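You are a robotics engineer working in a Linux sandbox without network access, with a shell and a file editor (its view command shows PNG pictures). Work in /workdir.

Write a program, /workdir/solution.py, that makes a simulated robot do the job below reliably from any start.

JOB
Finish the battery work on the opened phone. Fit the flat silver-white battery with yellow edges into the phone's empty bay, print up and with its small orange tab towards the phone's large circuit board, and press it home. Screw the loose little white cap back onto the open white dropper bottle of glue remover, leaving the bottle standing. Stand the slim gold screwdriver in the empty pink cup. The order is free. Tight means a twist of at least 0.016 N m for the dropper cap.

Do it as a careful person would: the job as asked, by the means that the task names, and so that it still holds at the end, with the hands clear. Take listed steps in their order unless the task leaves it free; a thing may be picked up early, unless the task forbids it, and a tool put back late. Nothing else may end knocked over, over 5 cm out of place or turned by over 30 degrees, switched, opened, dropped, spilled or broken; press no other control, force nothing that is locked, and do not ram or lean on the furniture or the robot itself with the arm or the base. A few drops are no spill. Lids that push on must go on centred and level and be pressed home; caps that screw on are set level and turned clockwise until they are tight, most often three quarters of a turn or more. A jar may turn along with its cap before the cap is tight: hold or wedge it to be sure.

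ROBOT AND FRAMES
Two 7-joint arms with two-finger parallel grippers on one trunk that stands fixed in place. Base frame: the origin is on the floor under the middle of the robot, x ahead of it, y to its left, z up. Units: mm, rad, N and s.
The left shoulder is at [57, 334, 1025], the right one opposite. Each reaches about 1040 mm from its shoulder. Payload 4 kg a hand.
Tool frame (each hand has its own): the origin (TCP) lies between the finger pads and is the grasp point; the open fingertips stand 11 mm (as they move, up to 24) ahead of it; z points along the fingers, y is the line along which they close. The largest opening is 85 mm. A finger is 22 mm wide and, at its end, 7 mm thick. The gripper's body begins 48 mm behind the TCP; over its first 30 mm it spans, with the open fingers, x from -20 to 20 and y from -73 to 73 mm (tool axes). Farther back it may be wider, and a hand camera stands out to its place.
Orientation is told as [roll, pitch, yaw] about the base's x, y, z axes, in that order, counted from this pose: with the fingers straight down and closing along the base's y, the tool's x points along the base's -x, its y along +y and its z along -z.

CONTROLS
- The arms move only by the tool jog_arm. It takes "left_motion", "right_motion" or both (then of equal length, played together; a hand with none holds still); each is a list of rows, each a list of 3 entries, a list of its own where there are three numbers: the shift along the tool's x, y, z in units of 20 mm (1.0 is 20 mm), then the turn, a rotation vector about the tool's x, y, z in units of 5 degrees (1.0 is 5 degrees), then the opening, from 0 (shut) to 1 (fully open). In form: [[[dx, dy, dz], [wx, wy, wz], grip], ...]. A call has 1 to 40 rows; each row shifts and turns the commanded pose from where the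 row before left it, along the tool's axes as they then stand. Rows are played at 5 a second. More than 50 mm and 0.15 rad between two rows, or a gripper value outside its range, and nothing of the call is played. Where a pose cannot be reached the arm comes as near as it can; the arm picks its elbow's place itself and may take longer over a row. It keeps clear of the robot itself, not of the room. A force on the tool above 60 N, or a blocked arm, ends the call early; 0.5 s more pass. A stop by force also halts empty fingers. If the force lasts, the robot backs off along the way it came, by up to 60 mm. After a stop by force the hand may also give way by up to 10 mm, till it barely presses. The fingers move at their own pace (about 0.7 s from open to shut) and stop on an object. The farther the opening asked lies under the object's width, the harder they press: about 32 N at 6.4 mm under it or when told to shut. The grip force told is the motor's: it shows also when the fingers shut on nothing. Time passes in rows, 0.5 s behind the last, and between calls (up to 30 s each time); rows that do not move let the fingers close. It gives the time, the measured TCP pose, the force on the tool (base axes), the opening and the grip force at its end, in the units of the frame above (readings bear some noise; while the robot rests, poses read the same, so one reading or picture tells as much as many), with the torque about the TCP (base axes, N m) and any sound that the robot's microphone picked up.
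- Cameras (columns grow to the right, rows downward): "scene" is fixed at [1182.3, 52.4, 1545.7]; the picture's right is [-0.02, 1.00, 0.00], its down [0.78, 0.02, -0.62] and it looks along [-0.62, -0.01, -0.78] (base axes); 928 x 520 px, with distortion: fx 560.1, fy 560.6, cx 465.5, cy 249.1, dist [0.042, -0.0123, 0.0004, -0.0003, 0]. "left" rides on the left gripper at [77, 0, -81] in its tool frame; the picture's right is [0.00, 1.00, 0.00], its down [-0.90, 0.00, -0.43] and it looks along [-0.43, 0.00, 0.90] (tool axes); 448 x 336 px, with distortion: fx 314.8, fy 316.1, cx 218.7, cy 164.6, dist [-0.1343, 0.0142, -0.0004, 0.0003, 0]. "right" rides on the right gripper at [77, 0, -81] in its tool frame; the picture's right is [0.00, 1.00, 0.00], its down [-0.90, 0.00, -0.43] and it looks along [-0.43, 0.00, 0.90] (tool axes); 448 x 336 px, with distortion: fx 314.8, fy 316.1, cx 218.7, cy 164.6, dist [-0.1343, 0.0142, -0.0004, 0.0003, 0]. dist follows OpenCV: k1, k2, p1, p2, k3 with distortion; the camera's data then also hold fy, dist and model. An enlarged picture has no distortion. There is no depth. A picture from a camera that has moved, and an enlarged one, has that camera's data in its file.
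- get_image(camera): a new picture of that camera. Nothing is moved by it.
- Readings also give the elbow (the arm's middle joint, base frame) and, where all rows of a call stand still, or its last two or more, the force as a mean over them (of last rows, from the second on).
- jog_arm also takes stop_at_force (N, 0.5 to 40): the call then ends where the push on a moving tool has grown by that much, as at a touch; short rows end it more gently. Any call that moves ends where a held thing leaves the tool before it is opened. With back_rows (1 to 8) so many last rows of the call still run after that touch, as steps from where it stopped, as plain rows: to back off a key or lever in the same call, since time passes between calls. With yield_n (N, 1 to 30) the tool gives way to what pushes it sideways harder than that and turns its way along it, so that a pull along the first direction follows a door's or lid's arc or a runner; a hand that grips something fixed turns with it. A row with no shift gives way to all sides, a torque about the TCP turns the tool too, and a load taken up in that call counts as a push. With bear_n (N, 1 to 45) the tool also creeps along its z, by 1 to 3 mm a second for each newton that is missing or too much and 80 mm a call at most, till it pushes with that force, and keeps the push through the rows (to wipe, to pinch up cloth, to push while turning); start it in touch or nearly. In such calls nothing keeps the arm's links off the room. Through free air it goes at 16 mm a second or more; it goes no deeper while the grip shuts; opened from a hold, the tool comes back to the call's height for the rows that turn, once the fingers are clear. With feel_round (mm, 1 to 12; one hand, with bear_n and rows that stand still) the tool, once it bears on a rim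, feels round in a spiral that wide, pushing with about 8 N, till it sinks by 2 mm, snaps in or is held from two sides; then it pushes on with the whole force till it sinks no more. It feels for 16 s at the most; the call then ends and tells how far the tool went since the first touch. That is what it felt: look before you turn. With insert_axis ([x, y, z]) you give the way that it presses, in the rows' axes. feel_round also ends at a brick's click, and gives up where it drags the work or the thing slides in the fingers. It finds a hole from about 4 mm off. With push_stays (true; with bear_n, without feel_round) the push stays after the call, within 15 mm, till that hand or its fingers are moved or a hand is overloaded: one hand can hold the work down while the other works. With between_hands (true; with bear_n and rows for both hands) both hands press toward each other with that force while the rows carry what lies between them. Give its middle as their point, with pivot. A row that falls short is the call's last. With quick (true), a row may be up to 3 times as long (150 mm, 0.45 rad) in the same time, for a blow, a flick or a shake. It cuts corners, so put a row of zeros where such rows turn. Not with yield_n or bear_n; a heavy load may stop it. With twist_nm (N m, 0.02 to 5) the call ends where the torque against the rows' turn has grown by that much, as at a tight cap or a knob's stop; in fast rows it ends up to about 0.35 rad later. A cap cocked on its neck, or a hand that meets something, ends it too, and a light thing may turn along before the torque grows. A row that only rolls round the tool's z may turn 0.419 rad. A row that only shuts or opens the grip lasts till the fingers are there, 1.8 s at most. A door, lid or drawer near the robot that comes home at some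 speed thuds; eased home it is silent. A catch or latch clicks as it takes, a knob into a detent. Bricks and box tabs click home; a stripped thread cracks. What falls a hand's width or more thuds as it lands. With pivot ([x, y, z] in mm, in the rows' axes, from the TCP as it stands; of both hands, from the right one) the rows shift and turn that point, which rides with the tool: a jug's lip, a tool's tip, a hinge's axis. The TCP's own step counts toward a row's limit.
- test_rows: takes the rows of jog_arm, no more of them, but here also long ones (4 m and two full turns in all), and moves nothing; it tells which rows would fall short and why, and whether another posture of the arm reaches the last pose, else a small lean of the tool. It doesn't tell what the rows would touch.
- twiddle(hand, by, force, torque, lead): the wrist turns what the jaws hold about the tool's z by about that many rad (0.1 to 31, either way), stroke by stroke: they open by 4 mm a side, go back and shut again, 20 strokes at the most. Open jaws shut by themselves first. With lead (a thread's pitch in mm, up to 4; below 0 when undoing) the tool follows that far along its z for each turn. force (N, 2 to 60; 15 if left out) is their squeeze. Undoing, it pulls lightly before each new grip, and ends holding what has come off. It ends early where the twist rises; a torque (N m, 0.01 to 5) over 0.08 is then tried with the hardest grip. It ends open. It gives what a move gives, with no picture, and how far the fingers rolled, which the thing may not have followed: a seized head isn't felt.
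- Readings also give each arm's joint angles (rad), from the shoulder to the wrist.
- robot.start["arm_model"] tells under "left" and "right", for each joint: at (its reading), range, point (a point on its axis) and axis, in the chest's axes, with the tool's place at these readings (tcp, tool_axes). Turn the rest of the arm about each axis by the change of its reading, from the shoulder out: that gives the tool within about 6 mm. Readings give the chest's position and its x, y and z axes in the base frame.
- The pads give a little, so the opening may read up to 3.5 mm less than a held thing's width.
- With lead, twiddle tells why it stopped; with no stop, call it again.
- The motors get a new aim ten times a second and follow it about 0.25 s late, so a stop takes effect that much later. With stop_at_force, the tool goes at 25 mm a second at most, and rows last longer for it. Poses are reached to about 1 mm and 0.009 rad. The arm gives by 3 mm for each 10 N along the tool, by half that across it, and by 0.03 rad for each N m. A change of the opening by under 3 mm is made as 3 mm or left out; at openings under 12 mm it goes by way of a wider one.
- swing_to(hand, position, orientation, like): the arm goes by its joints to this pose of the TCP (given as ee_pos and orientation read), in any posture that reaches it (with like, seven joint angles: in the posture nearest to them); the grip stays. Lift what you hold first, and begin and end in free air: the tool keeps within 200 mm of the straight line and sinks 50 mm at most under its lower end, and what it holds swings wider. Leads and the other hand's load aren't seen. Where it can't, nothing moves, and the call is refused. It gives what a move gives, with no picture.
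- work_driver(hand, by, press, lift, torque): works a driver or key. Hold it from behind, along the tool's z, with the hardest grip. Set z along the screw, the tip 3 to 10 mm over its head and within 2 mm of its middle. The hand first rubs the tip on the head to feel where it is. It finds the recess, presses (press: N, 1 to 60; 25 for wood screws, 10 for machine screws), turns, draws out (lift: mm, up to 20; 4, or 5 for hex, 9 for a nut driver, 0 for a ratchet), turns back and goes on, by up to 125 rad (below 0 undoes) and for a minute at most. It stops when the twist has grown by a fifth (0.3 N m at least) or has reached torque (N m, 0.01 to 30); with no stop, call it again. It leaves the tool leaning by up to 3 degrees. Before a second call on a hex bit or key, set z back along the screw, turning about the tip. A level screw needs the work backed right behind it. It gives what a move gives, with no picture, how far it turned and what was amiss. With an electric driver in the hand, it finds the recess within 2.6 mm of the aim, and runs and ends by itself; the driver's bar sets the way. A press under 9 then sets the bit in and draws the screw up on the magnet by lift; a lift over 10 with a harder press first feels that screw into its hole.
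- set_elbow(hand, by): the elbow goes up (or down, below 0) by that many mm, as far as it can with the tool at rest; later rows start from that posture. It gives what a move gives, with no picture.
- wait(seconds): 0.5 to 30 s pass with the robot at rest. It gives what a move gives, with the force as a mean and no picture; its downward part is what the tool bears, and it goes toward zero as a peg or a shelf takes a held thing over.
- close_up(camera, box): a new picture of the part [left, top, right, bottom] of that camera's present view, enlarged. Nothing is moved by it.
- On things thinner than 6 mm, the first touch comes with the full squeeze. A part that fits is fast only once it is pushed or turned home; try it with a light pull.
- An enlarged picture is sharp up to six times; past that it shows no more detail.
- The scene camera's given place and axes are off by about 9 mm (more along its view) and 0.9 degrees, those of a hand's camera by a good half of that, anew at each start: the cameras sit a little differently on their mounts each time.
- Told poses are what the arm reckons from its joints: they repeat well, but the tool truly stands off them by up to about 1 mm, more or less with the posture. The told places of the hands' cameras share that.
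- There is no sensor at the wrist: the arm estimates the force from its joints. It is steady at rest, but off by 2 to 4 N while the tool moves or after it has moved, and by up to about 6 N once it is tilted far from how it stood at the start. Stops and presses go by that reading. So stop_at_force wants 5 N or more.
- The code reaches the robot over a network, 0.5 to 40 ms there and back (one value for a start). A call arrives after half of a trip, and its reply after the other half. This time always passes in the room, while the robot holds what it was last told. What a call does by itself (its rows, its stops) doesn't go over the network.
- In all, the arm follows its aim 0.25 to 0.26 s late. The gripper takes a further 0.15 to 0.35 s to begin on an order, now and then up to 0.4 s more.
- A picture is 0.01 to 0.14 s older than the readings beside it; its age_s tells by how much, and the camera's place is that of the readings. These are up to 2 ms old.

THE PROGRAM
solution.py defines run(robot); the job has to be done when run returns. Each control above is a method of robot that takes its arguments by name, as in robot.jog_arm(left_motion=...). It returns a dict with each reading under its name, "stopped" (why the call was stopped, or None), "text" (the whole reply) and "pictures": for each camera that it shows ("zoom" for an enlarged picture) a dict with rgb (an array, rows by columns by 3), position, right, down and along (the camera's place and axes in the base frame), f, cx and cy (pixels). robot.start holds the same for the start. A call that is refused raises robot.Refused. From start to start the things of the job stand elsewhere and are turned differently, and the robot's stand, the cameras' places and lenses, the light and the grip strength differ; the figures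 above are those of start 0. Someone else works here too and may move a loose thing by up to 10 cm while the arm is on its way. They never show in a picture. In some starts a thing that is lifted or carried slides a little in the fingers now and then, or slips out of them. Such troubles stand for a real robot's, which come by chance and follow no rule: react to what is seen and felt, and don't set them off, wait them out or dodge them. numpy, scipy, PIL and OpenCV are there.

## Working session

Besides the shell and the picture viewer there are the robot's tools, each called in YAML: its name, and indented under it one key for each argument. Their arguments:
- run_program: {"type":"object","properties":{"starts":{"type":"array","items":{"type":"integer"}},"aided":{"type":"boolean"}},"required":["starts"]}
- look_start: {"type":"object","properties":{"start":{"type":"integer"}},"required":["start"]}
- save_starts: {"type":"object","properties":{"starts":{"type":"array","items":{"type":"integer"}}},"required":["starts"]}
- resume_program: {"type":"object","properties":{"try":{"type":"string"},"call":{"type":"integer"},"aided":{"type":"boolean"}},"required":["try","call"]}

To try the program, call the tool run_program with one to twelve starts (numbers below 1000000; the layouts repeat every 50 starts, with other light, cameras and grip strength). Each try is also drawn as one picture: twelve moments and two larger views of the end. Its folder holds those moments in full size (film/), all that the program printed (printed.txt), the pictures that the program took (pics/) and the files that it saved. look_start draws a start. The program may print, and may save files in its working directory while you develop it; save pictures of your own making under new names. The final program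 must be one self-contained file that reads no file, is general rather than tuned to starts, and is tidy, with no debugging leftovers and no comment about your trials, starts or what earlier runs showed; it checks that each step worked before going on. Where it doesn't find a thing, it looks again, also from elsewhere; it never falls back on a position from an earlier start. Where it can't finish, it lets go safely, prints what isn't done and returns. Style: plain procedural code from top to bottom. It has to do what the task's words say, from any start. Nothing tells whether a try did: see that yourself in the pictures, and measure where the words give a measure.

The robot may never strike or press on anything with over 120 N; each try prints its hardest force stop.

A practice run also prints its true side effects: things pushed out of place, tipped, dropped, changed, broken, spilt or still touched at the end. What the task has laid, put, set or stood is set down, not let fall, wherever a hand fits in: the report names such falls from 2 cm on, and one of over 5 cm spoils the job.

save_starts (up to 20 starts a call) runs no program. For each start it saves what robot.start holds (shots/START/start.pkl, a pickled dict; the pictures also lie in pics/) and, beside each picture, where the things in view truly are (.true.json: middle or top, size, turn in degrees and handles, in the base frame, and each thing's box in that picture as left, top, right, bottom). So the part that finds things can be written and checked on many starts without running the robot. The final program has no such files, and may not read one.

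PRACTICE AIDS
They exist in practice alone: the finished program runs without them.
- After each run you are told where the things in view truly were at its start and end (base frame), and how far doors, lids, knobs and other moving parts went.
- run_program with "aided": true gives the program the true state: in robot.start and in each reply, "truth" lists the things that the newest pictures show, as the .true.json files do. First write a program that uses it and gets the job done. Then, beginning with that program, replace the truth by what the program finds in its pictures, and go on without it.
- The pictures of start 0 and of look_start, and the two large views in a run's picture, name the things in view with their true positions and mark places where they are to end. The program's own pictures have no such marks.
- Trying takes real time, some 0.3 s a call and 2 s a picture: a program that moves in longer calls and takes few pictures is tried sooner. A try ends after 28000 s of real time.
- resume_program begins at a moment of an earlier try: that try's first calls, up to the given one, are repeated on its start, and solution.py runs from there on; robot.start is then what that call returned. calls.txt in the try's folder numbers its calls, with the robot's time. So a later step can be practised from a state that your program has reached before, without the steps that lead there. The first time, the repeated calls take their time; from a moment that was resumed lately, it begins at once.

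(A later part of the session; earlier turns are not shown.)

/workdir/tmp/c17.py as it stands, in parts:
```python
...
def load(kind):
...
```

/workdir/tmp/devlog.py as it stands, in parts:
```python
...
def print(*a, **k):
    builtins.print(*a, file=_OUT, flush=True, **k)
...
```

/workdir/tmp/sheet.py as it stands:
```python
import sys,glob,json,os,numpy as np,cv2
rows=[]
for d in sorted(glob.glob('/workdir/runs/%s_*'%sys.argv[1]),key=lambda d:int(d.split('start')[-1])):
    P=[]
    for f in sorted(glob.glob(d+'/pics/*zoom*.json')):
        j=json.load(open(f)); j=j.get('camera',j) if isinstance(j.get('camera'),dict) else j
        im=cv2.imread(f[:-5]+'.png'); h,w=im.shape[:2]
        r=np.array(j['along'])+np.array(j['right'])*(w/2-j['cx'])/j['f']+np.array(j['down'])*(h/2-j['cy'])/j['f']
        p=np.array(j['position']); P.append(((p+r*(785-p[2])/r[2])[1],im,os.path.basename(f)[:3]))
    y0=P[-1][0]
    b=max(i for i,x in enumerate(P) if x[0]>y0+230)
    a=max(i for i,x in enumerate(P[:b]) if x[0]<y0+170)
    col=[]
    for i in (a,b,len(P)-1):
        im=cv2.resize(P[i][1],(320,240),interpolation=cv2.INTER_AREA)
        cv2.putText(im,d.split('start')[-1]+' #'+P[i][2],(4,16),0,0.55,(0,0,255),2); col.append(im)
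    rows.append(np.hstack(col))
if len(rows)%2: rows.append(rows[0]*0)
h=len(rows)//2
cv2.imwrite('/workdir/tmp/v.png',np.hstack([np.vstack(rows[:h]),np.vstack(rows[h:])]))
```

run_program:
  starts: [40,41,42,43,44,45,46,47,48,49]
  aided: false

```text
start 40: the program ran to its end; ended at 477 s after 286 calls; force stops 0; side effects: none; picture: runs/057_start40/film.png
truly, at the start (base frame, mm): opened phone middle [901.0, -87.0, 772.0], turned -99.0 degrees; glue remover bottle middle [911.0, 169.0, 779.0], turned 56.0 degrees; precision screwdriver middle [825.0, -203.0, 767.0], turned 0.0 degrees; cup top [875.0, -210.0, 767.0], turned -90.0 degrees; warm preset key middle [820.0, -374.0, 868.0], slid to -0.0 (shut 0.0, open 2.0); temperature up key middle [833.0, -345.0, 868.0], slid to -0.0 (shut 0.0, open 2.0); near clamp screw middle [836.0, 243.0, 772.0], turned to -0.0 degrees (shut -3240.0, open 3240.0); temperature down key middle [843.0, -323.0, 868.0], slid to -0.0 (shut 0.0, open 2.0); station power switch middle [818.0, -373.0, 829.0], turned to 12.0 degrees (shut -12.0, open 12.0); air flow dial middle [833.0, -332.0, 834.0], turned to 120.0 degrees (shut 0.0, open 240.0); hot air handpiece middle [830.0, -439.0, 854.0], turned -108.0 degrees; ribbon cable middle [825.0, 390.0, 761.0], turned 0.0 degrees; dropper cap middle [840.0, 150.0, 770.0], turned -90.0 degrees; near holder jaw middle [884.0, 249.0, 776.0], slid to 0.0 (shut -18.0, open 18.0); tape scrap middle [869.0, 127.0, 760.0], turned -90.0 degrees
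truly, at the end (base frame, mm): opened phone middle [902.0, -88.0, 772.0], turned -99.0 degrees; glue remover bottle middle [909.0, 167.0, 779.0], turned -90.0 degrees; precision screwdriver middle [885.0, -209.0, 813.0], turned 108.0 degrees; cup top [875.0, -210.0, 767.0], turned -90.0 degrees; warm preset key middle [820.0, -374.0, 868.0], slid to -0.0 (shut 0.0, open 2.0); near clamp screw middle [836.0, 243.0, 772.0], turned to -0.0 degrees (shut -3240.0, open 3240.0); hot air handpiece middle [830.0, -439.0, 854.0], turned -108.0 degrees; temperature up key middle [833.0, -345.0, 868.0], slid to -0.0 (shut 0.0, open 2.0); station power switch middle [818.0, -373.0, 829.0], turned to 12.0 degrees (shut -12.0, open 12.0); temperature down key middle [843.0, -323.0, 868.0], slid to -0.0 (shut 0.0, open 2.0); air flow dial middle [833.0, -332.0, 834.0], turned to 120.0 degrees (shut 0.0, open 240.0); near holder jaw middle [884.0, 249.0, 776.0], slid to 0.0 (shut -18.0, open 18.0); tape scrap middle [869.0, 127.0, 760.0], turned -90.0 degrees; dropper cap middle [909.0, 167.0, 809.0], turned 180.0 degrees; board holder middle [918.0, 265.0, 770.0], turned -83.0 degrees; hot air station middle [888.0, -401.0, 843.0], turned -114.0 degrees
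truly, parts that move: warm preset key slides from 0 (shut) to 2 (open) mm: -0 at the start, -0 to -0 on the way, -0 at the end; temperature up key slides from 0 (shut) to 2 (open) mm: -0 at the start, -0 to -0 on the way, -0 at the end; near clamp screw turns from -3240 (shut) to 3240 (open) degrees: -0 at the start, -0 to -0 on the way, -0 at the end; temperature down key slides from 0 (shut) to 2 (open) mm: -0 at the start, -0 to -0 on the way, -0 at the end; station power switch turns from -12 (shut) to 12 (open) degrees: 12 at the start, 12 to 12 on the way, 12 at the end; air flow dial turns from 0 (shut) to 240 (open) degrees: 120 at the start, 120 to 120 on the way, 120 at the end; near holder jaw slides from -18 (shut) to 18 (open) mm: 0 at the start, 0 to 0 on the way, 0 at the end; far holder jaw slides from -18 (shut) to 18 (open) mm: 0 at the start, 0 to 0 on the way, 0 at the end

start 41: the program ran to its end; ended at 467 s after 286 calls; force stops 0; side effects: none; picture: runs/057_start41/film.png
truly, at the start (base frame, mm): opened phone middle [851.0, -37.0, 772.0], turned -99.0 degrees; glue remover bottle middle [858.0, 174.0, 779.0], turned 93.0 degrees; precision screwdriver middle [775.0, -153.0, 767.0], turned 0.0 degrees; cup top [841.0, -152.0, 767.0], turned -37.0 degrees; air flow dial middle [783.0, -282.0, 834.0], turned to 120.0 degrees (shut 0.0, open 240.0); station power switch middle [768.0, -323.0, 829.0], turned to 12.0 degrees (shut -12.0, open 12.0); hot air handpiece middle [780.0, -389.0, 854.0], turned -108.0 degrees; charging port board middle [782.0, -26.0, 768.0], turned -99.0 degrees; pen cup middle [841.0, -152.0, 793.0], turned -37.0 degrees; glue wad middle [831.0, -194.0, 763.0], turned -91.0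 degrees; near clamp screw middle [786.0, 293.0, 772.0], turned to -0.0 degrees (shut -3240.0, open 3240.0); dropper cap middle [790.0, 200.0, 770.0], turned -90.0 degrees; hot air station middle [838.0, -351.0, 843.0], turned -114.0 degrees; earthing lead middle [744.0, -350.0, 701.0]; rubber scrap middle [856.0, -196.0, 761.0], turned -90.0 degrees; volume key middle [858.0, -100.0, 764.0], turned -90.0 degrees
truly, at the end (base frame, mm): opened phone middle [849.0, -37.0, 772.0], turned -99.0 degrees; glue remover bottle middle [857.0, 174.0, 779.0], turned -89.0 degrees; precision screwdriver middle [851.0, -150.0, 813.0], turned 165.0 degrees; cup top [841.0, -152.0, 767.0], turned -37.0 degrees; warm preset key middle [770.0, -324.0, 868.0], slid to -0.0 (shut 0.0, open 2.0); hot air handpiece middle [780.0, -389.0, 854.0], turned -108.0 degrees; near clamp screw middle [786.0, 293.0, 772.0], turned to -0.0 degrees (shut -3240.0, open 3240.0); temperature up key middle [783.0, -295.0, 868.0], slid to -0.0 (shut 0.0, open 2.0); station power switch middle [768.0, -323.0, 829.0], turned to 12.0 degrees (shut -12.0, open 12.0); dropper cap middle [857.0, 174.0, 809.0], turned 113.0 degrees; tape scrap middle [819.0, 177.0, 760.0], turned -90.0 degrees; near holder jaw middle [834.0, 299.0, 776.0], slid to 0.0 (shut -18.0, open 18.0); air flow dial middle [783.0, -282.0, 834.0], turned to 120.0 degrees (shut 0.0, open 240.0); charging port board middle [781.0, -26.0, 768.0], turned -99.0 degrees; hot air station middle [838.0, -351.0, 843.0], turned -114.0 degrees; board holder middle [868.0, 315.0, 770.0], turned -83.0 degrees
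truly, parts that move: air flow dial turns from 0 (shut) to 240 (open) degrees: 120 at the start, 120 to 120 on the way, 120 at the end; station power switch turns from -12 (shut) to 12 (open) degrees: 12 at the start, 12 to 12 on the way, 12 at the end; near clamp screw turns from -3240 (shut) to 3240 (open) degrees: -0 at the start, -0 to -0 on the way, -0 at the end; near holder jaw slides from -18 (shut) to 18 (open) mm: 0 at the start, 0 to 0 on the way, 0 at the end; temperature down key slides from 0 (shut) to 2 (open) mm: -0 at the start, -0 to -0 on the way, -0 at the end; far holder jaw slides from -18 (shut) to 18 (open) mm: 0 at the start, 0 to 0 on the way, 0 at the end; temperature up key slides from 0 (shut) to 2 (open) mm: -0 at the start, -0 to -0 on the way, -0 at the end; far clamp screw turns from -3240 (shut) to 3240 (open) degrees: 0 at the start, 0 to 0 on the way, 0 at the end

start 42: the program ran to its end; ended at 510 s after 340 calls; force stops 0; side effects: none; picture: runs/057_start42/film.png
truly, at the start (base frame, mm): opened phone middle [801.0, -37.0, 772.0], turned -99.0 degrees; glue remover bottle middle [789.0, 228.0, 779.0], turned 119.0 degrees; precision screwdriver middle [725.0, -153.0, 767.0], turned 0.0 degrees; cup top [790.0, -157.0, 767.0], turned -144.0 degrees; warm preset key middle [720.0, -324.0, 868.0], slid to -0.0 (shut 0.0, open 2.0); temperature up key middle [733.0, -294.0, 868.0], slid to -0.0 (shut 0.0, open 2.0); temperature down key middle [743.0, -273.0, 868.0], slid to -0.0 (shut 0.0, open 2.0); hot air handpiece middle [730.0, -388.0, 854.0], turned -108.0 degrees; station power switch middle [718.0, -323.0, 829.0], turned to 12.0 degrees (shut -12.0, open 12.0); air flow dial middle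 [734.0, -282.0, 834.0], turned to 120.0 degrees (shut 0.0, open 240.0); hot air station middle [788.0, -351.0, 843.0], turned -114.0 degrees; earthing lead middle [694.0, -350.0, 701.0]; glue wad middle [781.0, -193.0, 763.0], turned -91.0 degrees; pen cup middle [790.0, -157.0, 793.0], turned -144.0 degrees; steel bracket middle [828.0, -257.0, 760.0], turned -90.0 degrees; dropper cap middle [740.0, 200.0, 770.0], turned -90.0 degrees
truly, at the end (base frame, mm): opened phone middle [801.0, -36.0, 772.0], turned -99.0 degrees; glue remover bottle middle [829.0, 175.0, 779.0], turned -29.0 degrees; precision screwdriver middle [800.0, -156.0, 812.0], turned 111.0 degrees; cup top [790.0, -157.0, 767.0], turned -144.0 degrees; warm preset key middle [720.0, -324.0, 868.0], slid to -0.0 (shut 0.0, open 2.0); hot air handpiece middle [730.0, -388.0, 854.0], turned -108.0 degrees; temperature up key middle [733.0, -294.0, 868.0], slid to -0.0 (shut 0.0, open 2.0); near clamp screw middle [736.0, 293.0, 772.0], turned to -0.0 degrees (shut -3240.0, open 3240.0); station power switch middle [718.0, -323.0, 829.0], turned to 12.0 degrees (shut -12.0, open 12.0); tape scrap middle [769.0, 177.0, 760.0], turned -90.0 degrees; dropper cap middle [829.0, 175.0, 809.0], turned 144.0 degrees; near holder jaw middle [784.0, 300.0, 776.0], slid to 0.0 (shut -18.0, open 18.0); air flow dial middle [734.0, -282.0, 834.0], turned to 120.0 degrees (shut 0.0, open 240.0); hot air station middle [788.0, -351.0, 843.0], turned -114.0 degrees; board holder middle [817.0, 315.0, 770.0], turned -83.0 degrees; foam scrap middle [847.0, 148.0, 761.0], turned -90.0 degrees
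truly, parts that move: warm preset key slides from 0 (shut) to 2 (open) mm: -0 at the start, -0 to -0 on the way, -0 at the end; temperature up key slides from 0 (shut) to 2 (open) mm: -0 at the start, -0 to -0 on the way, -0 at the end; temperature down key slides from 0 (shut) to 2 (open) mm: -0 at the start, -0 to -0 on the way, -0 at the end; station power switch turns from -12 (shut) to 12 (open) degrees: 12 at the start, 12 to 12 on the way, 12 at the end; air flow dial turns from 0 (shut) to 240 (open) degrees: 120 at the start, 120 to 120 on the way, 120 at the end; near clamp screw turns from -3240 (shut) to 3240 (open) degrees: -0 at the start, -0 to -0 on the way, -0 at the end; near holder jaw slides from -18 (shut) to 18 (open) mm: 0 at the start, 0 to 0 on the way, 0 at the end; far holder jaw slides from -18 (shut) to 18 (open) mm: 0 at the start, 0 to 0 on the way, 0 at the end

start 43: the program ran to its end; ended at 478 s after 298 calls; force stops 0; side effects: none; picture: runs/057_start43/film.png
truly, at the start (base frame, mm): opened phone middle [851.0, -37.0, 772.0], turned -99.0 degrees; glue remover bottle middle [880.0, 180.0, 779.0], turned -131.0 degrees; precision screwdriver middle [775.0, -153.0, 767.0], turned 0.0 degrees; cup top [875.0, -136.0, 767.0], turned -98.0 degrees; warm preset key middle [770.0, -324.0, 868.0], slid to -0.0 (shut 0.0, open 2.0); temperature up key middle [783.0, -294.0, 868.0], slid to -0.0 (shut 0.0, open 2.0); air flow dial middle [784.0, -282.0, 834.0], turned to 120.0 degrees (shut 0.0, open 240.0); station power switch middle [768.0, -323.0, 829.0], turned to 12.0 degrees (shut -12.0, open 12.0); hot air handpiece middle [780.0, -388.0, 854.0], turned -108.0 degrees; near clamp screw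 middle [786.0, 293.0, 772.0], turned to -0.0 degrees (shut -3240.0, open 3240.0); dropper cap middle [790.0, 200.0, 770.0], turned -90.0 degrees; ribbon cable middle [775.0, 440.0, 761.0], turned 0.0 degrees; near holder jaw middle [834.0, 300.0, 776.0], slid to 0.0 (shut -18.0, open 18.0); tape scrap middle [819.0, 177.0, 760.0], turned -90.0 degrees; charging port board middle [782.0, -26.0, 768.0], turned -99.0 degrees; glue wad middle [831.0, -193.0, 763.0], turned -91.0 degrees
truly, at the end (base frame, mm): opened phone middle [850.0, -36.0, 772.0], turned -98.0 degrees; glue remover bottle middle [878.0, 181.0, 779.0], turned 77.0 degrees; precision screwdriver middle [886.0, -134.0, 813.0], turned 126.0 degrees; cup top [875.0, -136.0, 767.0], turned -98.0 degrees; warm preset key middle [770.0, -324.0, 868.0], slid to -0.0 (shut 0.0, open 2.0); hot air handpiece middle [780.0, -388.0, 854.0], turned -108.0 degrees; near clamp screw middle [786.0, 293.0, 772.0], turned to -0.0 degrees (shut -3240.0, open 3240.0); temperature up key middle [783.0, -294.0, 868.0], slid to -0.0 (shut 0.0, open 2.0); station power switch middle [768.0, -323.0, 829.0], turned to 12.0 degrees (shut -12.0, open 12.0); tape scrap middle [819.0, 177.0, 760.0], turned -90.0 degrees; near holder jaw middle [834.0, 300.0, 776.0], slid to 0.0 (shut -18.0, open 18.0); air flow dial middle [784.0, -282.0, 834.0], turned to 120.0 degrees (shut 0.0, open 240.0); dropper cap middle [878.0, 181.0, 809.0], turned 143.0 degrees; charging port board middle [781.0, -26.0, 768.0], turned -98.0 degrees; hot air station middle [838.0, -351.0, 843.0], turned -114.0 degrees; board holder middle [867.0, 315.0, 770.0], turned -83.0 degrees
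truly, parts that move: warm preset key slides from 0 (shut) to 2 (open) mm: -0 at the start, -0 to -0 on the way, -0 at the end; temperature up key slides from 0 (shut) to 2 (open) mm: -0 at the start, -0 to -0 on the way, -0 at the end; air flow dial turns from 0 (shut) to 240 (open) degrees: 120 at the start, 120 to 120 on the way, 120 at the end; station power switch turns from -12 (shut) to 12 (open) degrees: 12 at the start, 12 to 12 on the way, 12 at the end; near clamp screw turns from -3240 (shut) to 3240 (open) degrees: -0 at the start, -0 to -0 on the way, -0 at the end; near holder jaw slides from -18 (shut) to 18 (open) mm: 0 at the start, 0 to 0 on the way, 0 at the end; temperature down key slides from 0 (shut) to 2 (open) mm: -0 at the start, -0 to -0 on the way, -0 at the end; far holder jaw slides from -18 (shut) to 18 (open) mm: 0 at the start, 0 to 0 on the way, 0 at the end

start 44: the program ran to its end; ended at 478 s after 295 calls; force stops 0; side effects: none; picture: runs/057_start44/film.png
truly, at the start (base frame, mm): opened phone middle [851.0, 13.0, 772.0], turned -99.0 degrees; glue remover bottle middle [846.0, 266.0, 779.0], turned -48.0 degrees; precision screwdriver middle [775.0, -103.0, 767.0], turned 0.0 degrees; cup top [840.0, -110.0, 767.0], turned -6.0 degrees; warm preset key middle [770.0, -274.0, 868.0], slid to -0.0 (shut 0.0, open 2.0); temperature up key middle [783.0, -245.0, 868.0], slid to -0.0 (shut 0.0, open 2.0); temperature down key middle [793.0, -223.0, 868.0], slid to -0.0 (shut 0.0, open 2.0); hot air handpiece middle [780.0, -339.0, 854.0], turned -108.0 degrees; station power switch middle [768.0, -273.0, 829.0], turned to 12.0 degrees (shut -12.0, open 12.0); air flow dial middle [783.0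, -232.0, 834.0], turned to 120.0 degrees (shut 0.0, open 240.0); dropper cap middle [790.0, 250.0, 770.0], turned -90.0 degrees; phone battery middle [817.0, 135.0, 765.0], turned -90.0 degrees; near clamp screw middle [786.0, 343.0, 772.0], turned to -0.0 degrees (shut -3240.0, open 3240.0); charging port board middle [782.0, 24.0, 768.0], turned -99.0 degrees; hot air station middle [838.0, -301.0, 843.0], turned -114.0 degrees; earthing lead middle [744.0, -300.0, 701.0]
truly, at the end (base frame, mm): opened phone middle [849.0, 14.0, 772.0], turned -98.0 degrees; glue remover bottle middle [845.0, 266.0, 779.0], turned 165.0 degrees; precision screwdriver middle [850.0, -106.0, 813.0], turned 152.0 degrees; cup top [840.0, -110.0, 767.0], turned -6.0 degrees; hot air handpiece middle [780.0, -339.0, 854.0], turned -108.0 degrees; dropper cap middle [845.0, 266.0, 809.0], turned 150.0 degrees; tape scrap middle [819.0, 227.0, 760.0], turned -90.0 degrees; near clamp screw middle [786.0, 343.0, 772.0], turned to -0.0 degrees (shut -3240.0, open 3240.0); station power switch middle [768.0, -273.0, 829.0], turned to 12.0 degrees (shut -12.0, open 12.0); charging port board middle [780.0, 24.0, 768.0], turned -98.0 degrees; near holder jaw middle [834.0, 349.0, 776.0], slid to 0.0 (shut -18.0, open 18.0); phone battery middle [842.0, 15.0, 773.0], turned -97.0 degrees; foam scrap middle [897.0, 198.0, 761.0], turned -90.0 degrees; hot air station middle [838.0, -301.0, 843.0], turned -114.0 degrees; repair mat middle [852.0, 26.0, 761.0], turned -88.0 degrees; board holder middle [868.0, 365.0, 770.0], turned -83.0 degrees
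truly, parts that move: warm preset key slides from 0 (shut) to 2 (open) mm: -0 at the start, -0 to -0 on the way, -0 at the end; temperature up key slides from 0 (shut) to 2 (open) mm: -0 at the start, -0 to -0 on the way, -0 at the end; temperature down key slides from 0 (shut) to 2 (open) mm: -0 at the start, -0 to -0 on the way, -0 at the end; station power switch turns from -12 (shut) to 12 (open) degrees: 12 at the start, 12 to 12 on the way, 12 at the end; air flow dial turns from 0 (shut) to 240 (open) degrees: 120 at the start, 120 to 120 on the way, 120 at the end; near clamp screw turns from -3240 (shut) to 3240 (open) degrees: -0 at the start, -0 to -0 on the way, -0 at the end; near holder jaw slides from -18 (shut) to 18 (open) mm: 0 at the start, 0 to 0 on the way, 0 at the end; far holder jaw slides from -18 (shut) to 18 (open) mm: 0 at the start, 0 to 0 on the way, 0 at the end

start 45: the program ran to its end; ended at 471 s after 290 calls; force stops 0; side effects: none; picture: runs/057_start45/film.png
truly, at the start (base frame, mm): opened phone middle [901.0, -87.0, 772.0], turned -99.0 degrees; glue remover bottle middle [899.0, 130.0, 779.0], turned 24.0 degrees; precision screwdriver middle [825.0, -203.0, 767.0], turned 0.0 degrees; cup top [917.0, -196.0, 767.0], turned 87.0 degrees; air flow dial middle [833.0, -332.0, 834.0], turned to 120.0 degrees (shut 0.0, open 240.0); station power switch middle [818.0, -373.0, 829.0], turned to 12.0 degrees (shut -12.0, open 12.0); hot air handpiece middle [830.0, -439.0, 854.0], turned -108.0 degrees; near clamp screw middle [836.0, 243.0, 772.0], turned to -0.0 degrees (shut -3240.0, open 3240.0); dropper cap middle [840.0, 150.0, 770.0], turned -90.0 degrees; charging port board middle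 [832.0, -76.0, 768.0], turned -99.0 degrees
truly, at the end (base frame, mm): opened phone middle [899.0, -86.0, 772.0], turned -98.0 degrees; glue remover bottle middle [899.0, 128.0, 779.0], turned -129.0 degrees; precision screwdriver middle [927.0, -195.0, 813.0], turned 117.0 degrees; cup top [917.0, -196.0, 767.0], turned 87.0 degrees; warm preset key middle [820.0, -374.0, 868.0], slid to -0.0 (shut 0.0, open 2.0); near clamp screw middle [836.0, 243.0, 772.0], turned to -0.0 degrees (shut -3240.0, open 3240.0); hot air handpiece middle [830.0, -439.0, 854.0], turned -108.0 degrees; temperature up key middle [833.0, -345.0, 868.0], slid to -0.0 (shut 0.0, open 2.0); station power switch middle [818.0, -373.0, 829.0], turned to 12.0 degrees (shut -12.0, open 12.0); temperature down key middle [843.0, -323.0, 868.0], slid to -0.0 (shut 0.0, open 2.0); air flow dial middle [833.0, -332.0, 834.0], turned to 120.0 degrees (shut 0.0, open 240.0); dropper cap middle [899.0, 128.0, 809.0], turned 142.0 degrees; near holder jaw middle [884.0, 249.0, 776.0], slid to 0.0 (shut -18.0, open 18.0); tape scrap middle [869.0, 127.0, 760.0], turned -90.0 degrees; ribbon cable middle [825.0, 390.0, 761.0], turned 0.0 degrees; board holder middle [918.0, 265.0, 770.0], turned -83.0 degrees
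truly, parts that move: air flow dial turns from 0 (shut) to 240 (open) degrees: 120 at the start, 120 to 120 on the way, 120 at the end; station power switch turns from -12 (shut) to 12 (open) degrees: 12 at the start, 12 to 12 on the way, 12 at the end; near clamp screw turns from -3240 (shut) to 3240 (open) degrees: -0 at the start, -0 to -0 on the way, -0 at the end; near holder jaw slides from -18 (shut) to 18 (open) mm: 0 at the start, 0 to 0 on the way, 0 at the end; far holder jaw slides from -18 (shut) to 18 (open) mm: 0 at the start, 0 to 0 on the way, 0 at the end; temperature down key slides from 0 (shut) to 2 (open) mm: -0 at the start, -0 to -0 on the way, -0 at the end; temperature up key slides from 0 (shut) to 2 (open) mm: -0 at the start, -0 to -0 on the way, -0 at the end; far clamp screw turns from -3240 (shut) to 3240 (open) degrees: 0 at the start, 0 to 0 on the way, 0 at the end

start 46: the program ran to its end; ended at 534 s after 346 calls; force stops 0; side effects: none; picture: runs/057_start46/film.png
truly, at the start (base frame, mm): opened phone middle [801.0, -37.0, 772.0], turned -99.0 degrees; glue remover bottle middle [827.0, 180.0, 779.0], turned 85.0 degrees; precision screwdriver middle [725.0, -153.0, 767.0], turned 0.0 degrees; cup top [776.0, -138.0, 767.0], turned -82.0 degrees; near clamp screw middle [736.0, 293.0, 772.0], turned to -0.0 degrees (shut -3240.0, open 3240.0); temperature up key middle [733.0, -294.0, 868.0], slid to -0.0 (shut 0.0, open 2.0); temperature down key middle [743.0, -273.0, 868.0], slid to -0.0 (shut 0.0, open 2.0); warm preset key middle [720.0, -324.0, 868.0], slid to -0.0 (shut 0.0, open 2.0); dropper cap middle [740.0, 200.0, 770.0], turned -90.0 degrees; air flow dial middle [734.0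, -282.0, 834.0], turned to 120.0 degrees (shut 0.0, open 240.0); station power switch middle [718.0, -323.0, 829.0], turned to 12.0 degrees (shut -12.0, open 12.0); near holder jaw middle [784.0, 300.0, 776.0], slid to 0.0 (shut -18.0, open 18.0); ribbon cable middle [725.0, 440.0, 761.0], turned 0.0 degrees; hot air handpiece middle [730.0, -388.0, 854.0], turned -108.0 degrees; tape scrap middle [769.0, 177.0, 760.0], turned -90.0 degrees; phone battery middle [767.0, 85.0, 765.0], turned -90.0 degrees
truly, at the end (base frame, mm): opened phone middle [801.0, -43.0, 772.0], turned -100.0 degrees; glue remover bottle middle [826.0, 179.0, 779.0], turned -69.0 degrees; precision screwdriver middle [786.0, -136.0, 813.0], turned 119.0 degrees; cup top [776.0, -138.0, 767.0], turned -82.0 degrees; warm preset key middle [720.0, -324.0, 868.0], slid to -0.0 (shut 0.0, open 2.0); hot air handpiece middle [730.0, -388.0, 854.0], turned -108.0 degrees; temperature up key middle [733.0, -294.0, 868.0], slid to -0.0 (shut 0.0, open 2.0); near clamp screw middle [736.0, 293.0, 772.0], turned to -0.0 degrees (shut -3240.0, open 3240.0); station power switch middle [718.0, -323.0, 829.0], turned to 12.0 degrees (shut -12.0, open 12.0); tape scrap middle [769.0, 177.0, 760.0], turned -90.0 degrees; temperature down key middle [743.0, -273.0, 868.0], slid to -0.0 (shut 0.0, open 2.0); dropper cap middle [826.0, 179.0, 809.0], turned 142.0 degrees; near holder jaw middle [784.0, 300.0, 776.0], slid to 0.0 (shut -18.0, open 18.0); air flow dial middle [734.0, -282.0, 834.0], turned to 120.0 degrees (shut 0.0, open 240.0); hot air station middle [788.0, -351.0, 843.0], turned -114.0 degrees; board holder middle [817.0, 315.0, 770.0], turned -83.0 degrees
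truly, parts that move: near clamp screw turns from -3240 (shut) to 3240 (open) degrees: -0 at the start, -0 to -0 on the way, -0 at the end; temperature up key slides from 0 (shut) to 2 (open) mm: -0 at the start, -0 to -0 on the way, -0 at the end; temperature down key slides from 0 (shut) to 2 (open) mm: -0 at the start, -0 to -0 on the way, -0 at the end; warm preset key slides from 0 (shut) to 2 (open) mm: -0 at the start, -0 to -0 on the way, -0 at the end; air flow dial turns from 0 (shut) to 240 (open) degrees: 120 at the start, 120 to 120 on the way, 120 at the end; station power switch turns from -12 (shut) to 12 (open) degrees: 12 at the start, 12 to 12 on the way, 12 at the end; near holder jaw slides from -18 (shut) to 18 (open) mm: 0 at the start, 0 to 0 on the way, 0 at the end; far holder jaw slides from -18 (shut) to 18 (open) mm: 0 at the start, 0 to 0 on the way, 0 at the end

start 47: the program ran to its end; ended at 498 s after 307 calls; force stops 0; side effects: none; picture: runs/057_start47/film.png
truly, at the start (base frame, mm): opened phone middle [901.0, -87.0, 772.0], turned -99.0 degrees; glue remover bottle middle [877.0, 181.0, 779.0], turned 130.0 degrees; precision screwdriver middle [825.0, -203.0, 767.0], turned 0.0 degrees; cup top [875.0, -210.0, 767.0], turned -90.0 degrees; dropper cap middle [840.0, 150.0, 770.0], turned -90.0 degrees; near clamp screw middle [836.0, 243.0, 772.0], turned to -0.0 degrees (shut -3240.0, open 3240.0); warm preset key middle [820.0, -374.0, 868.0], slid to -0.0 (shut 0.0, open 2.0); station power switch middle [818.0, -373.0, 829.0], turned to 12.0 degrees (shut -12.0, open 12.0); air flow dial middle [833.0, -332.0, 834.0], turned to 120.0 degrees (shut 0.0, open 240.0); phone battery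 middle [867.0, 35.0, 765.0], turned -90.0 degrees; hot air handpiece middle [830.0, -439.0, 854.0], turned -108.0 degrees; charging port board middle [832.0, -76.0, 768.0], turned -99.0 degrees; near holder jaw middle [884.0, 249.0, 776.0], slid to 0.0 (shut -18.0, open 18.0)
truly, at the end (base frame, mm): opened phone middle [902.0, -84.0, 772.0], turned -97.0 degrees; glue remover bottle middle [878.0, 182.0, 779.0], turned -56.0 degrees; precision screwdriver middle [886.0, -210.0, 813.0], turned 106.0 degrees; cup top [875.0, -210.0, 767.0], turned -90.0 degrees; warm preset key middle [820.0, -374.0, 868.0], slid to -0.0 (shut 0.0, open 2.0); near clamp screw middle [836.0, 243.0, 772.0], turned to -0.0 degrees (shut -3240.0, open 3240.0); hot air handpiece middle [830.0, -439.0, 854.0], turned -108.0 degrees; temperature up key middle [833.0, -345.0, 868.0], slid to -0.0 (shut 0.0, open 2.0); dropper cap middle [878.0, 182.0, 809.0], turned 113.0 degrees; station power switch middle [818.0, -373.0, 829.0], turned to 12.0 degrees (shut -12.0, open 12.0); temperature down key middle [843.0, -323.0, 868.0], slid to -0.0 (shut 0.0, open 2.0); air flow dial middle [833.0, -332.0, 834.0], turned to 120.0 degrees (shut 0.0, open 240.0); near holder jaw middle [884.0, 249.0, 776.0], slid to 0.0 (shut -18.0, open 18.0); tape scrap middle [869.0, 127.0, 760.0], turned -90.0 degrees; ribbon cable middle [825.0, 390.0, 761.0], turned 0.0 degrees; board holder middle [918.0, 265.0, 770.0], turned -83.0 degrees
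truly, parts that move: near clamp screw turns from -3240 (shut) to 3240 (open) degrees: -0 at the start, -0 to -0 on the way, -0 at the end; warm preset key slides from 0 (shut) to 2 (open) mm: -0 at the start, -0 to -0 on the way, -0 at the end; station power switch turns from -12 (shut) to 12 (open) degrees: 12 at the start, 12 to 12 on the way, 12 at the end; air flow dial turns from 0 (shut) to 240 (open) degrees: 120 at the start, 120 to 120 on the way, 120 at the end; near holder jaw slides from -18 (shut) to 18 (open) mm: 0 at the start, 0 to 0 on the way, 0 at the end; temperature down key slides from 0 (shut) to 2 (open) mm: -0 at the start, -0 to -0 on the way, -0 at the end; far holder jaw slides from -18 (shut) to 18 (open) mm: 0 at the start, 0 to 0 on the way, 0 at the end; far clamp screw turns from -3240 (shut) to 3240 (open) degrees: 0 at the start, 0 to 0 on the way, 0 at the end

start 48: the program ran to its end; ended at 481 s after 296 calls; force stops 0; side effects: none; picture: runs/057_start48/film.png
truly, at the start (base frame, mm): opened phone middle [851.0, 13.0, 772.0], turned -99.0 degrees; glue remover bottle middle [766.0, 284.0, 779.0], turned -172.0 degrees; precision screwdriver middle [775.0, -103.0, 767.0], turned 0.0 degrees; cup top [845.0, -91.0, 767.0], turned 165.0 degrees; warm preset key middle [770.0, -274.0, 868.0], slid to -0.0 (shut 0.0, open 2.0); temperature up key middle [783.0, -245.0, 868.0], slid to -0.0 (shut 0.0, open 2.0); temperature down key middle [793.0, -223.0, 868.0], slid to -0.0 (shut 0.0, open 2.0); hot air handpiece middle [780.0, -339.0, 854.0], turned -108.0 degrees; station power switch middle [768.0, -273.0, 829.0], turned to 12.0 degrees (shut -12.0, open 12.0); air flow dial middle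 [783.0, -232.0, 834.0], turned to 120.0 degrees (shut 0.0, open 240.0); dropper cap middle [790.0, 250.0, 770.0], turned -90.0 degrees; near clamp screw middle [786.0, 343.0, 772.0], turned to -0.0 degrees (shut -3240.0, open 3240.0); phone battery middle [817.0, 135.0, 765.0], turned -90.0 degrees; charging port board middle [782.0, 24.0, 768.0], turned -99.0 degrees; near holder jaw middle [834.0, 349.0, 776.0], slid to 0.0 (shut -18.0, open 18.0); hot air station middle [838.0, -301.0, 843.0], turned -114.0 degrees
truly, at the end (base frame, mm): opened phone middle [853.0, 12.0, 772.0], turned -100.0 degrees; glue remover bottle middle [766.0, 284.0, 779.0], turned 51.0 degrees; precision screwdriver middle [855.0, -89.0, 813.0], turned 134.0 degrees; cup top [845.0, -91.0, 767.0], turned 165.0 degrees; dropper cap middle [766.0, 284.0, 809.0], turned 115.0 degrees; hot air handpiece middle [780.0, -339.0, 854.0], turned -108.0 degrees; tape scrap middle [819.0, 227.0, 760.0], turned -90.0 degrees; near clamp screw middle [786.0, 343.0, 772.0], turned to -0.0 degrees (shut -3240.0, open 3240.0); station power switch middle [768.0, -273.0, 829.0], turned to 12.0 degrees (shut -12.0, open 12.0); charging port board middle [784.0, 23.0, 768.0], turned -100.0 degrees; near holder jaw middle [834.0, 349.0, 776.0], slid to 0.0 (shut -18.0, open 18.0); phone battery middle [846.0, 13.0, 773.0], turned -101.0 degrees; foam scrap middle [897.0, 198.0, 761.0], turned -90.0 degrees; hot air station middle [838.0, -301.0, 843.0], turned -114.0 degrees; repair mat middle [852.0, 26.0, 761.0], turned -88.0 degrees; board holder middle [868.0, 365.0, 770.0], turned -83.0 degrees
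truly, parts that move: warm preset key slides from 0 (shut) to 2 (open) mm: -0 at the start, -0 to -0 on the way, -0 at the end; temperature up key slides from 0 (shut) to 2 (open) mm: -0 at the start, -0 to -0 on the way, -0 at the end; temperature down key slides from 0 (shut) to 2 (open) mm: -0 at the start, -0 to -0 on the way, -0 at the end; station power switch turns from -12 (shut) to 12 (open) degrees: 12 at the start, 12 to 12 on the way, 12 at the end; air flow dial turns from 0 (shut) to 240 (open) degrees: 120 at the start, 120 to 120 on the way, 120 at the end; near clamp screw turns from -3240 (shut) to 3240 (open) degrees: -0 at the start, -0 to -0 on the way, -0 at the end; near holder jaw slides from -18 (shut) to 18 (open) mm: 0 at the start, 0 to 0 on the way, 0 at the end; far holder jaw slides from -18 (shut) to 18 (open) mm: 0 at the start, 0 to 0 on the way, 0 at the end

start 49: the program ran to its end; ended at 484 s after 317 calls; force stops 0; side effects: none; picture: runs/057_start49/film.png
truly, at the start (base frame, mm): opened phone middle [801.0, -37.0, 772.0], turned -99.0 degrees; glue remover bottle middle [824.0, 220.0, 779.0], turned -36.0 degrees; precision screwdriver middle [725.0, -153.0, 767.0], turned 0.0 degrees; cup top [775.0, -160.0, 767.0], turned -90.0 degrees; near clamp screw middle [736.0, 293.0, 772.0], turned to -0.0 degrees (shut -3240.0, open 3240.0); dropper cap middle [740.0, 200.0, 770.0], turned -90.0 degrees; tape scrap middle [769.0, 177.0, 760.0], turned -90.0 degrees; near holder jaw middle [784.0, 299.0, 776.0], slid to 0.0 (shut -18.0, open 18.0); phone battery middle [767.0, 85.0, 765.0], turned -90.0 degrees; warm preset key middle [720.0, -324.0, 868.0], slid to -0.0 (shut 0.0, open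 2.0); temperature up key middle [733.0, -295.0, 868.0], slid to -0.0 (shut 0.0, open 2.0); ribbon cable middle [725.0, 440.0, 761.0], turned 0.0 degrees; temperature down key middle [743.0, -273.0, 868.0], slid to -0.0 (shut 0.0, open 2.0); board holder middle [818.0, 315.0, 770.0], turned -83.0 degrees; air flow dial middle [733.0, -282.0, 834.0], turned to 120.0 degrees (shut 0.0, open 240.0); station power switch middle [718.0, -323.0, 829.0], turned to 12.0 degrees (shut -12.0, open 12.0)
truly, at the end (base frame, mm): opened phone middle [800.0, -36.0, 772.0], turned -98.0 degrees; glue remover bottle middle [824.0, 217.0, 779.0], turned 171.0 degrees; precision screwdriver middle [785.0, -159.0, 812.0], turned 112.0 degrees; cup top [775.0, -160.0, 767.0], turned -90.0 degrees; warm preset key middle [720.0, -324.0, 868.0], slid to -0.0 (shut 0.0, open 2.0); hot air handpiece middle [730.0, -389.0, 854.0], turned -108.0 degrees; temperature up key middle [733.0, -295.0, 868.0], slid to -0.0 (shut 0.0, open 2.0); near clamp screw middle [736.0, 293.0, 772.0], turned to -0.0 degrees (shut -3240.0, open 3240.0); station power switch middle [718.0, -323.0, 829.0], turned to 12.0 degrees (shut -12.0, open 12.0); temperature down key middle [743.0, -273.0, 868.0], slid to -0.0 (shut 0.0, open 2.0); tape scrap middle [769.0, 177.0, 760.0], turned -90.0 degrees; dropper cap middle [824.0, 217.0, 809.0], turned 145.0 degrees; near holder jaw middle [784.0, 299.0, 776.0], slid to 0.0 (shut -18.0, open 18.0); air flow dial middle [733.0, -282.0, 834.0], turned to 120.0 degrees (shut 0.0, open 240.0); hot air station middle [788.0, -351.0, 843.0], turned -114.0 degrees; board holder middle [818.0, 315.0, 770.0], turned -83.0 degrees
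truly, parts that move: near clamp screw turns from -3240 (shut) to 3240 (open) degrees: -0 at the start, -0 to -0 on the way, -0 at the end; near holder jaw slides from -18 (shut) to 18 (open) mm: 0 at the start, 0 to 0 on the way, 0 at the end; warm preset key slides from 0 (shut) to 2 (open) mm: -0 at the start, -0 to -0 on the way, -0 at the end; temperature up key slides from 0 (shut) to 2 (open) mm: -0 at the start, -0 to -0 on the way, -0 at the end; temperature down key slides from 0 (shut) to 2 (open) mm: -0 at the start, -0 to -0 on the way, -0 at the end; air flow dial turns from 0 (shut) to 240 (open) degrees: 120 at the start, 120 to 120 on the way, 120 at the end; station power switch turns from -12 (shut) to 12 (open) degrees: 12 at the start, 12 to 12 on the way, 12 at the end; far holder jaw slides from -18 (shut) to 18 (open) mm: 0 at the start, 0 to 0 on the way, 0 at the end
```

```bash
cd /workdir && md5sum solution.py && for d in runs/057_*; do echo "== $d: printed=[$(cat $d/printed.txt | head -5)] same=$(cmp -s solution.py $d/solution.py && echo yes)"; done; python tmp/sheet.py 057
```

```text
2633292a22f3487856702ae3ec71dada  solution.py
== runs/057_start40: printed=[] same=yes
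== runs/057_start41: printed=[] same=yes
== runs/057_start42: printed=[] same=yes
== runs/057_start43: printed=[] same=yes
== runs/057_start44: printed=[] same=yes
== runs/057_start45: printed=[] same=yes
== runs/057_start46: printed=[] same=yes
== runs/057_start47: printed=[] same=yes
== runs/057_start48: printed=[] same=yes
== runs/057_start49: printed=[] same=yes
```

View /workdir/tmp/v.png

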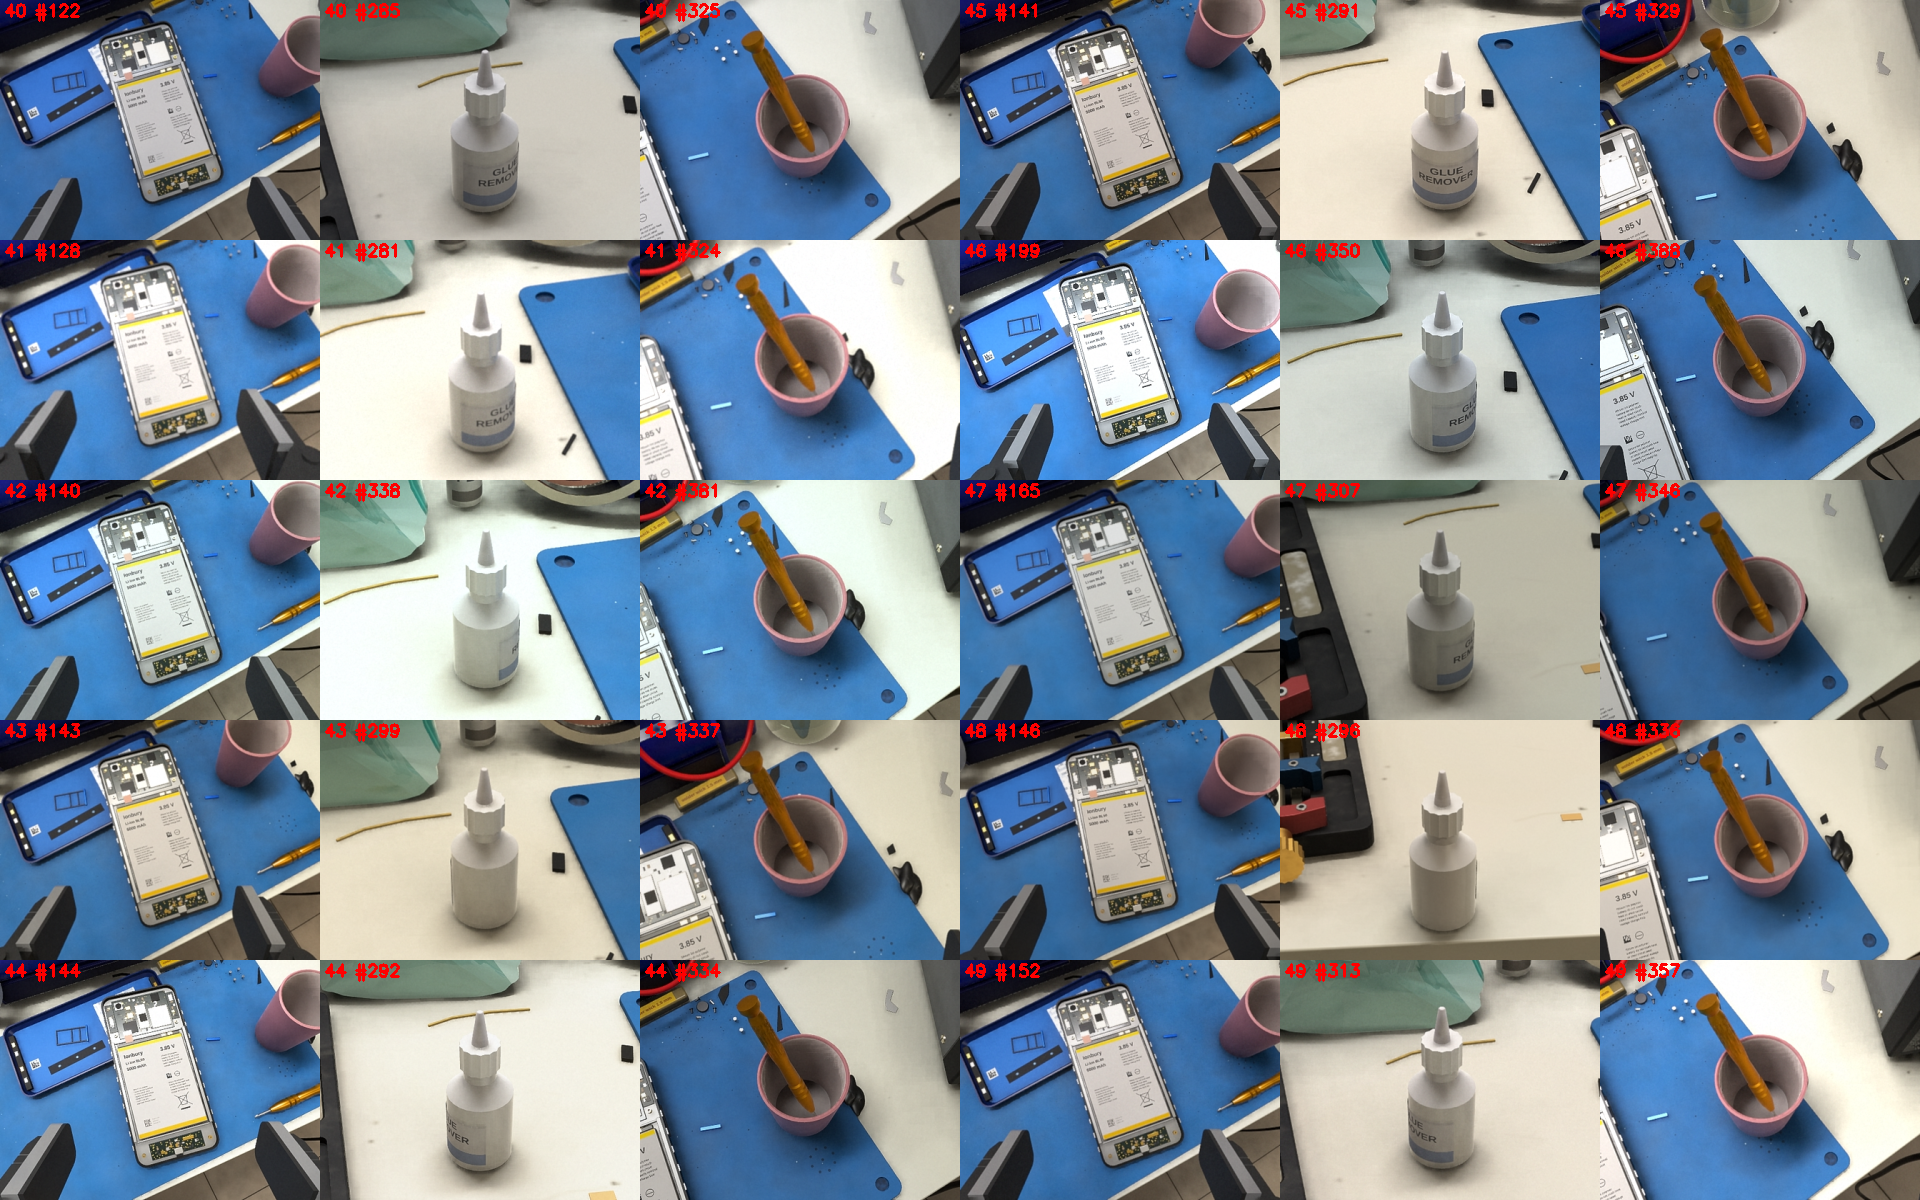

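```bash
cd /workdir && cat > tmp/strip.py <<'E'
import sys,glob,os,numpy as np,cv2
d,lo,hi,out=sys.argv[1],int(sys.argv[2]),int(sys.argv[3]),sys.argv[4]
T=[]
for f in sorted(glob.glob('/workdir/runs/%s/pics/*zoom*.png'%d)):
    n=int(os.path.basename(f)[:3])
    if lo<=n<=hi:
        im=cv2.resize(cv2.imread(f),(240,180),interpolation=cv2.INTER_AREA)
        cv2.putText(im,str(n),(3,14),0,0.5,(0,0,255),2); T.append(im)
T+=[T[0]*0]*(-len(T)%7)
cv2.imwrite(out,np.vstack([np.hstack(T[i:i+7]) for i in range(0,len(T),7)])); print(d,len(T))
E
python tmp/strip.py 057_start42 50 262 tmp/v42.png; python tmp/strip.py 057_start46 75 200 tmp/v46.png
python - <<'E'
import glob,json,os,numpy as np,cv2
for d in sorted(glob.glob('/workdir/runs/05[67]_*')):
    s=''
    for f in sorted(glob.glob(d+'/pics/*zoom*.json')):
        j=json.load(open(f)); z=j['position'][2]
        s+='%s:%d '%(os.path.basename(f)[:3],z) if z<905 else ''
    print(d[-7:],len(glob.glob(d+'/pics/*zoom*.json')),'low views:',s)
E
```

```text
057_start42 42
057_start46 28
start78 58 low views: 
start80 57 low views: 
start81 57 low views: 
start83 61 low views: 
start85 61 low views: 
start86 60 low views: 
start88 57 low views: 
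start89 69 low views: 
start40 61 low views: 
start41 58 low views: 
start42 70 low views: 
start43 62 low views: 
start44 57 low views: 
start45 57 low views: 
start46 71 low views: 
start47 61 low views: 
start48 60 low views: 
start49 64 low views: 
```

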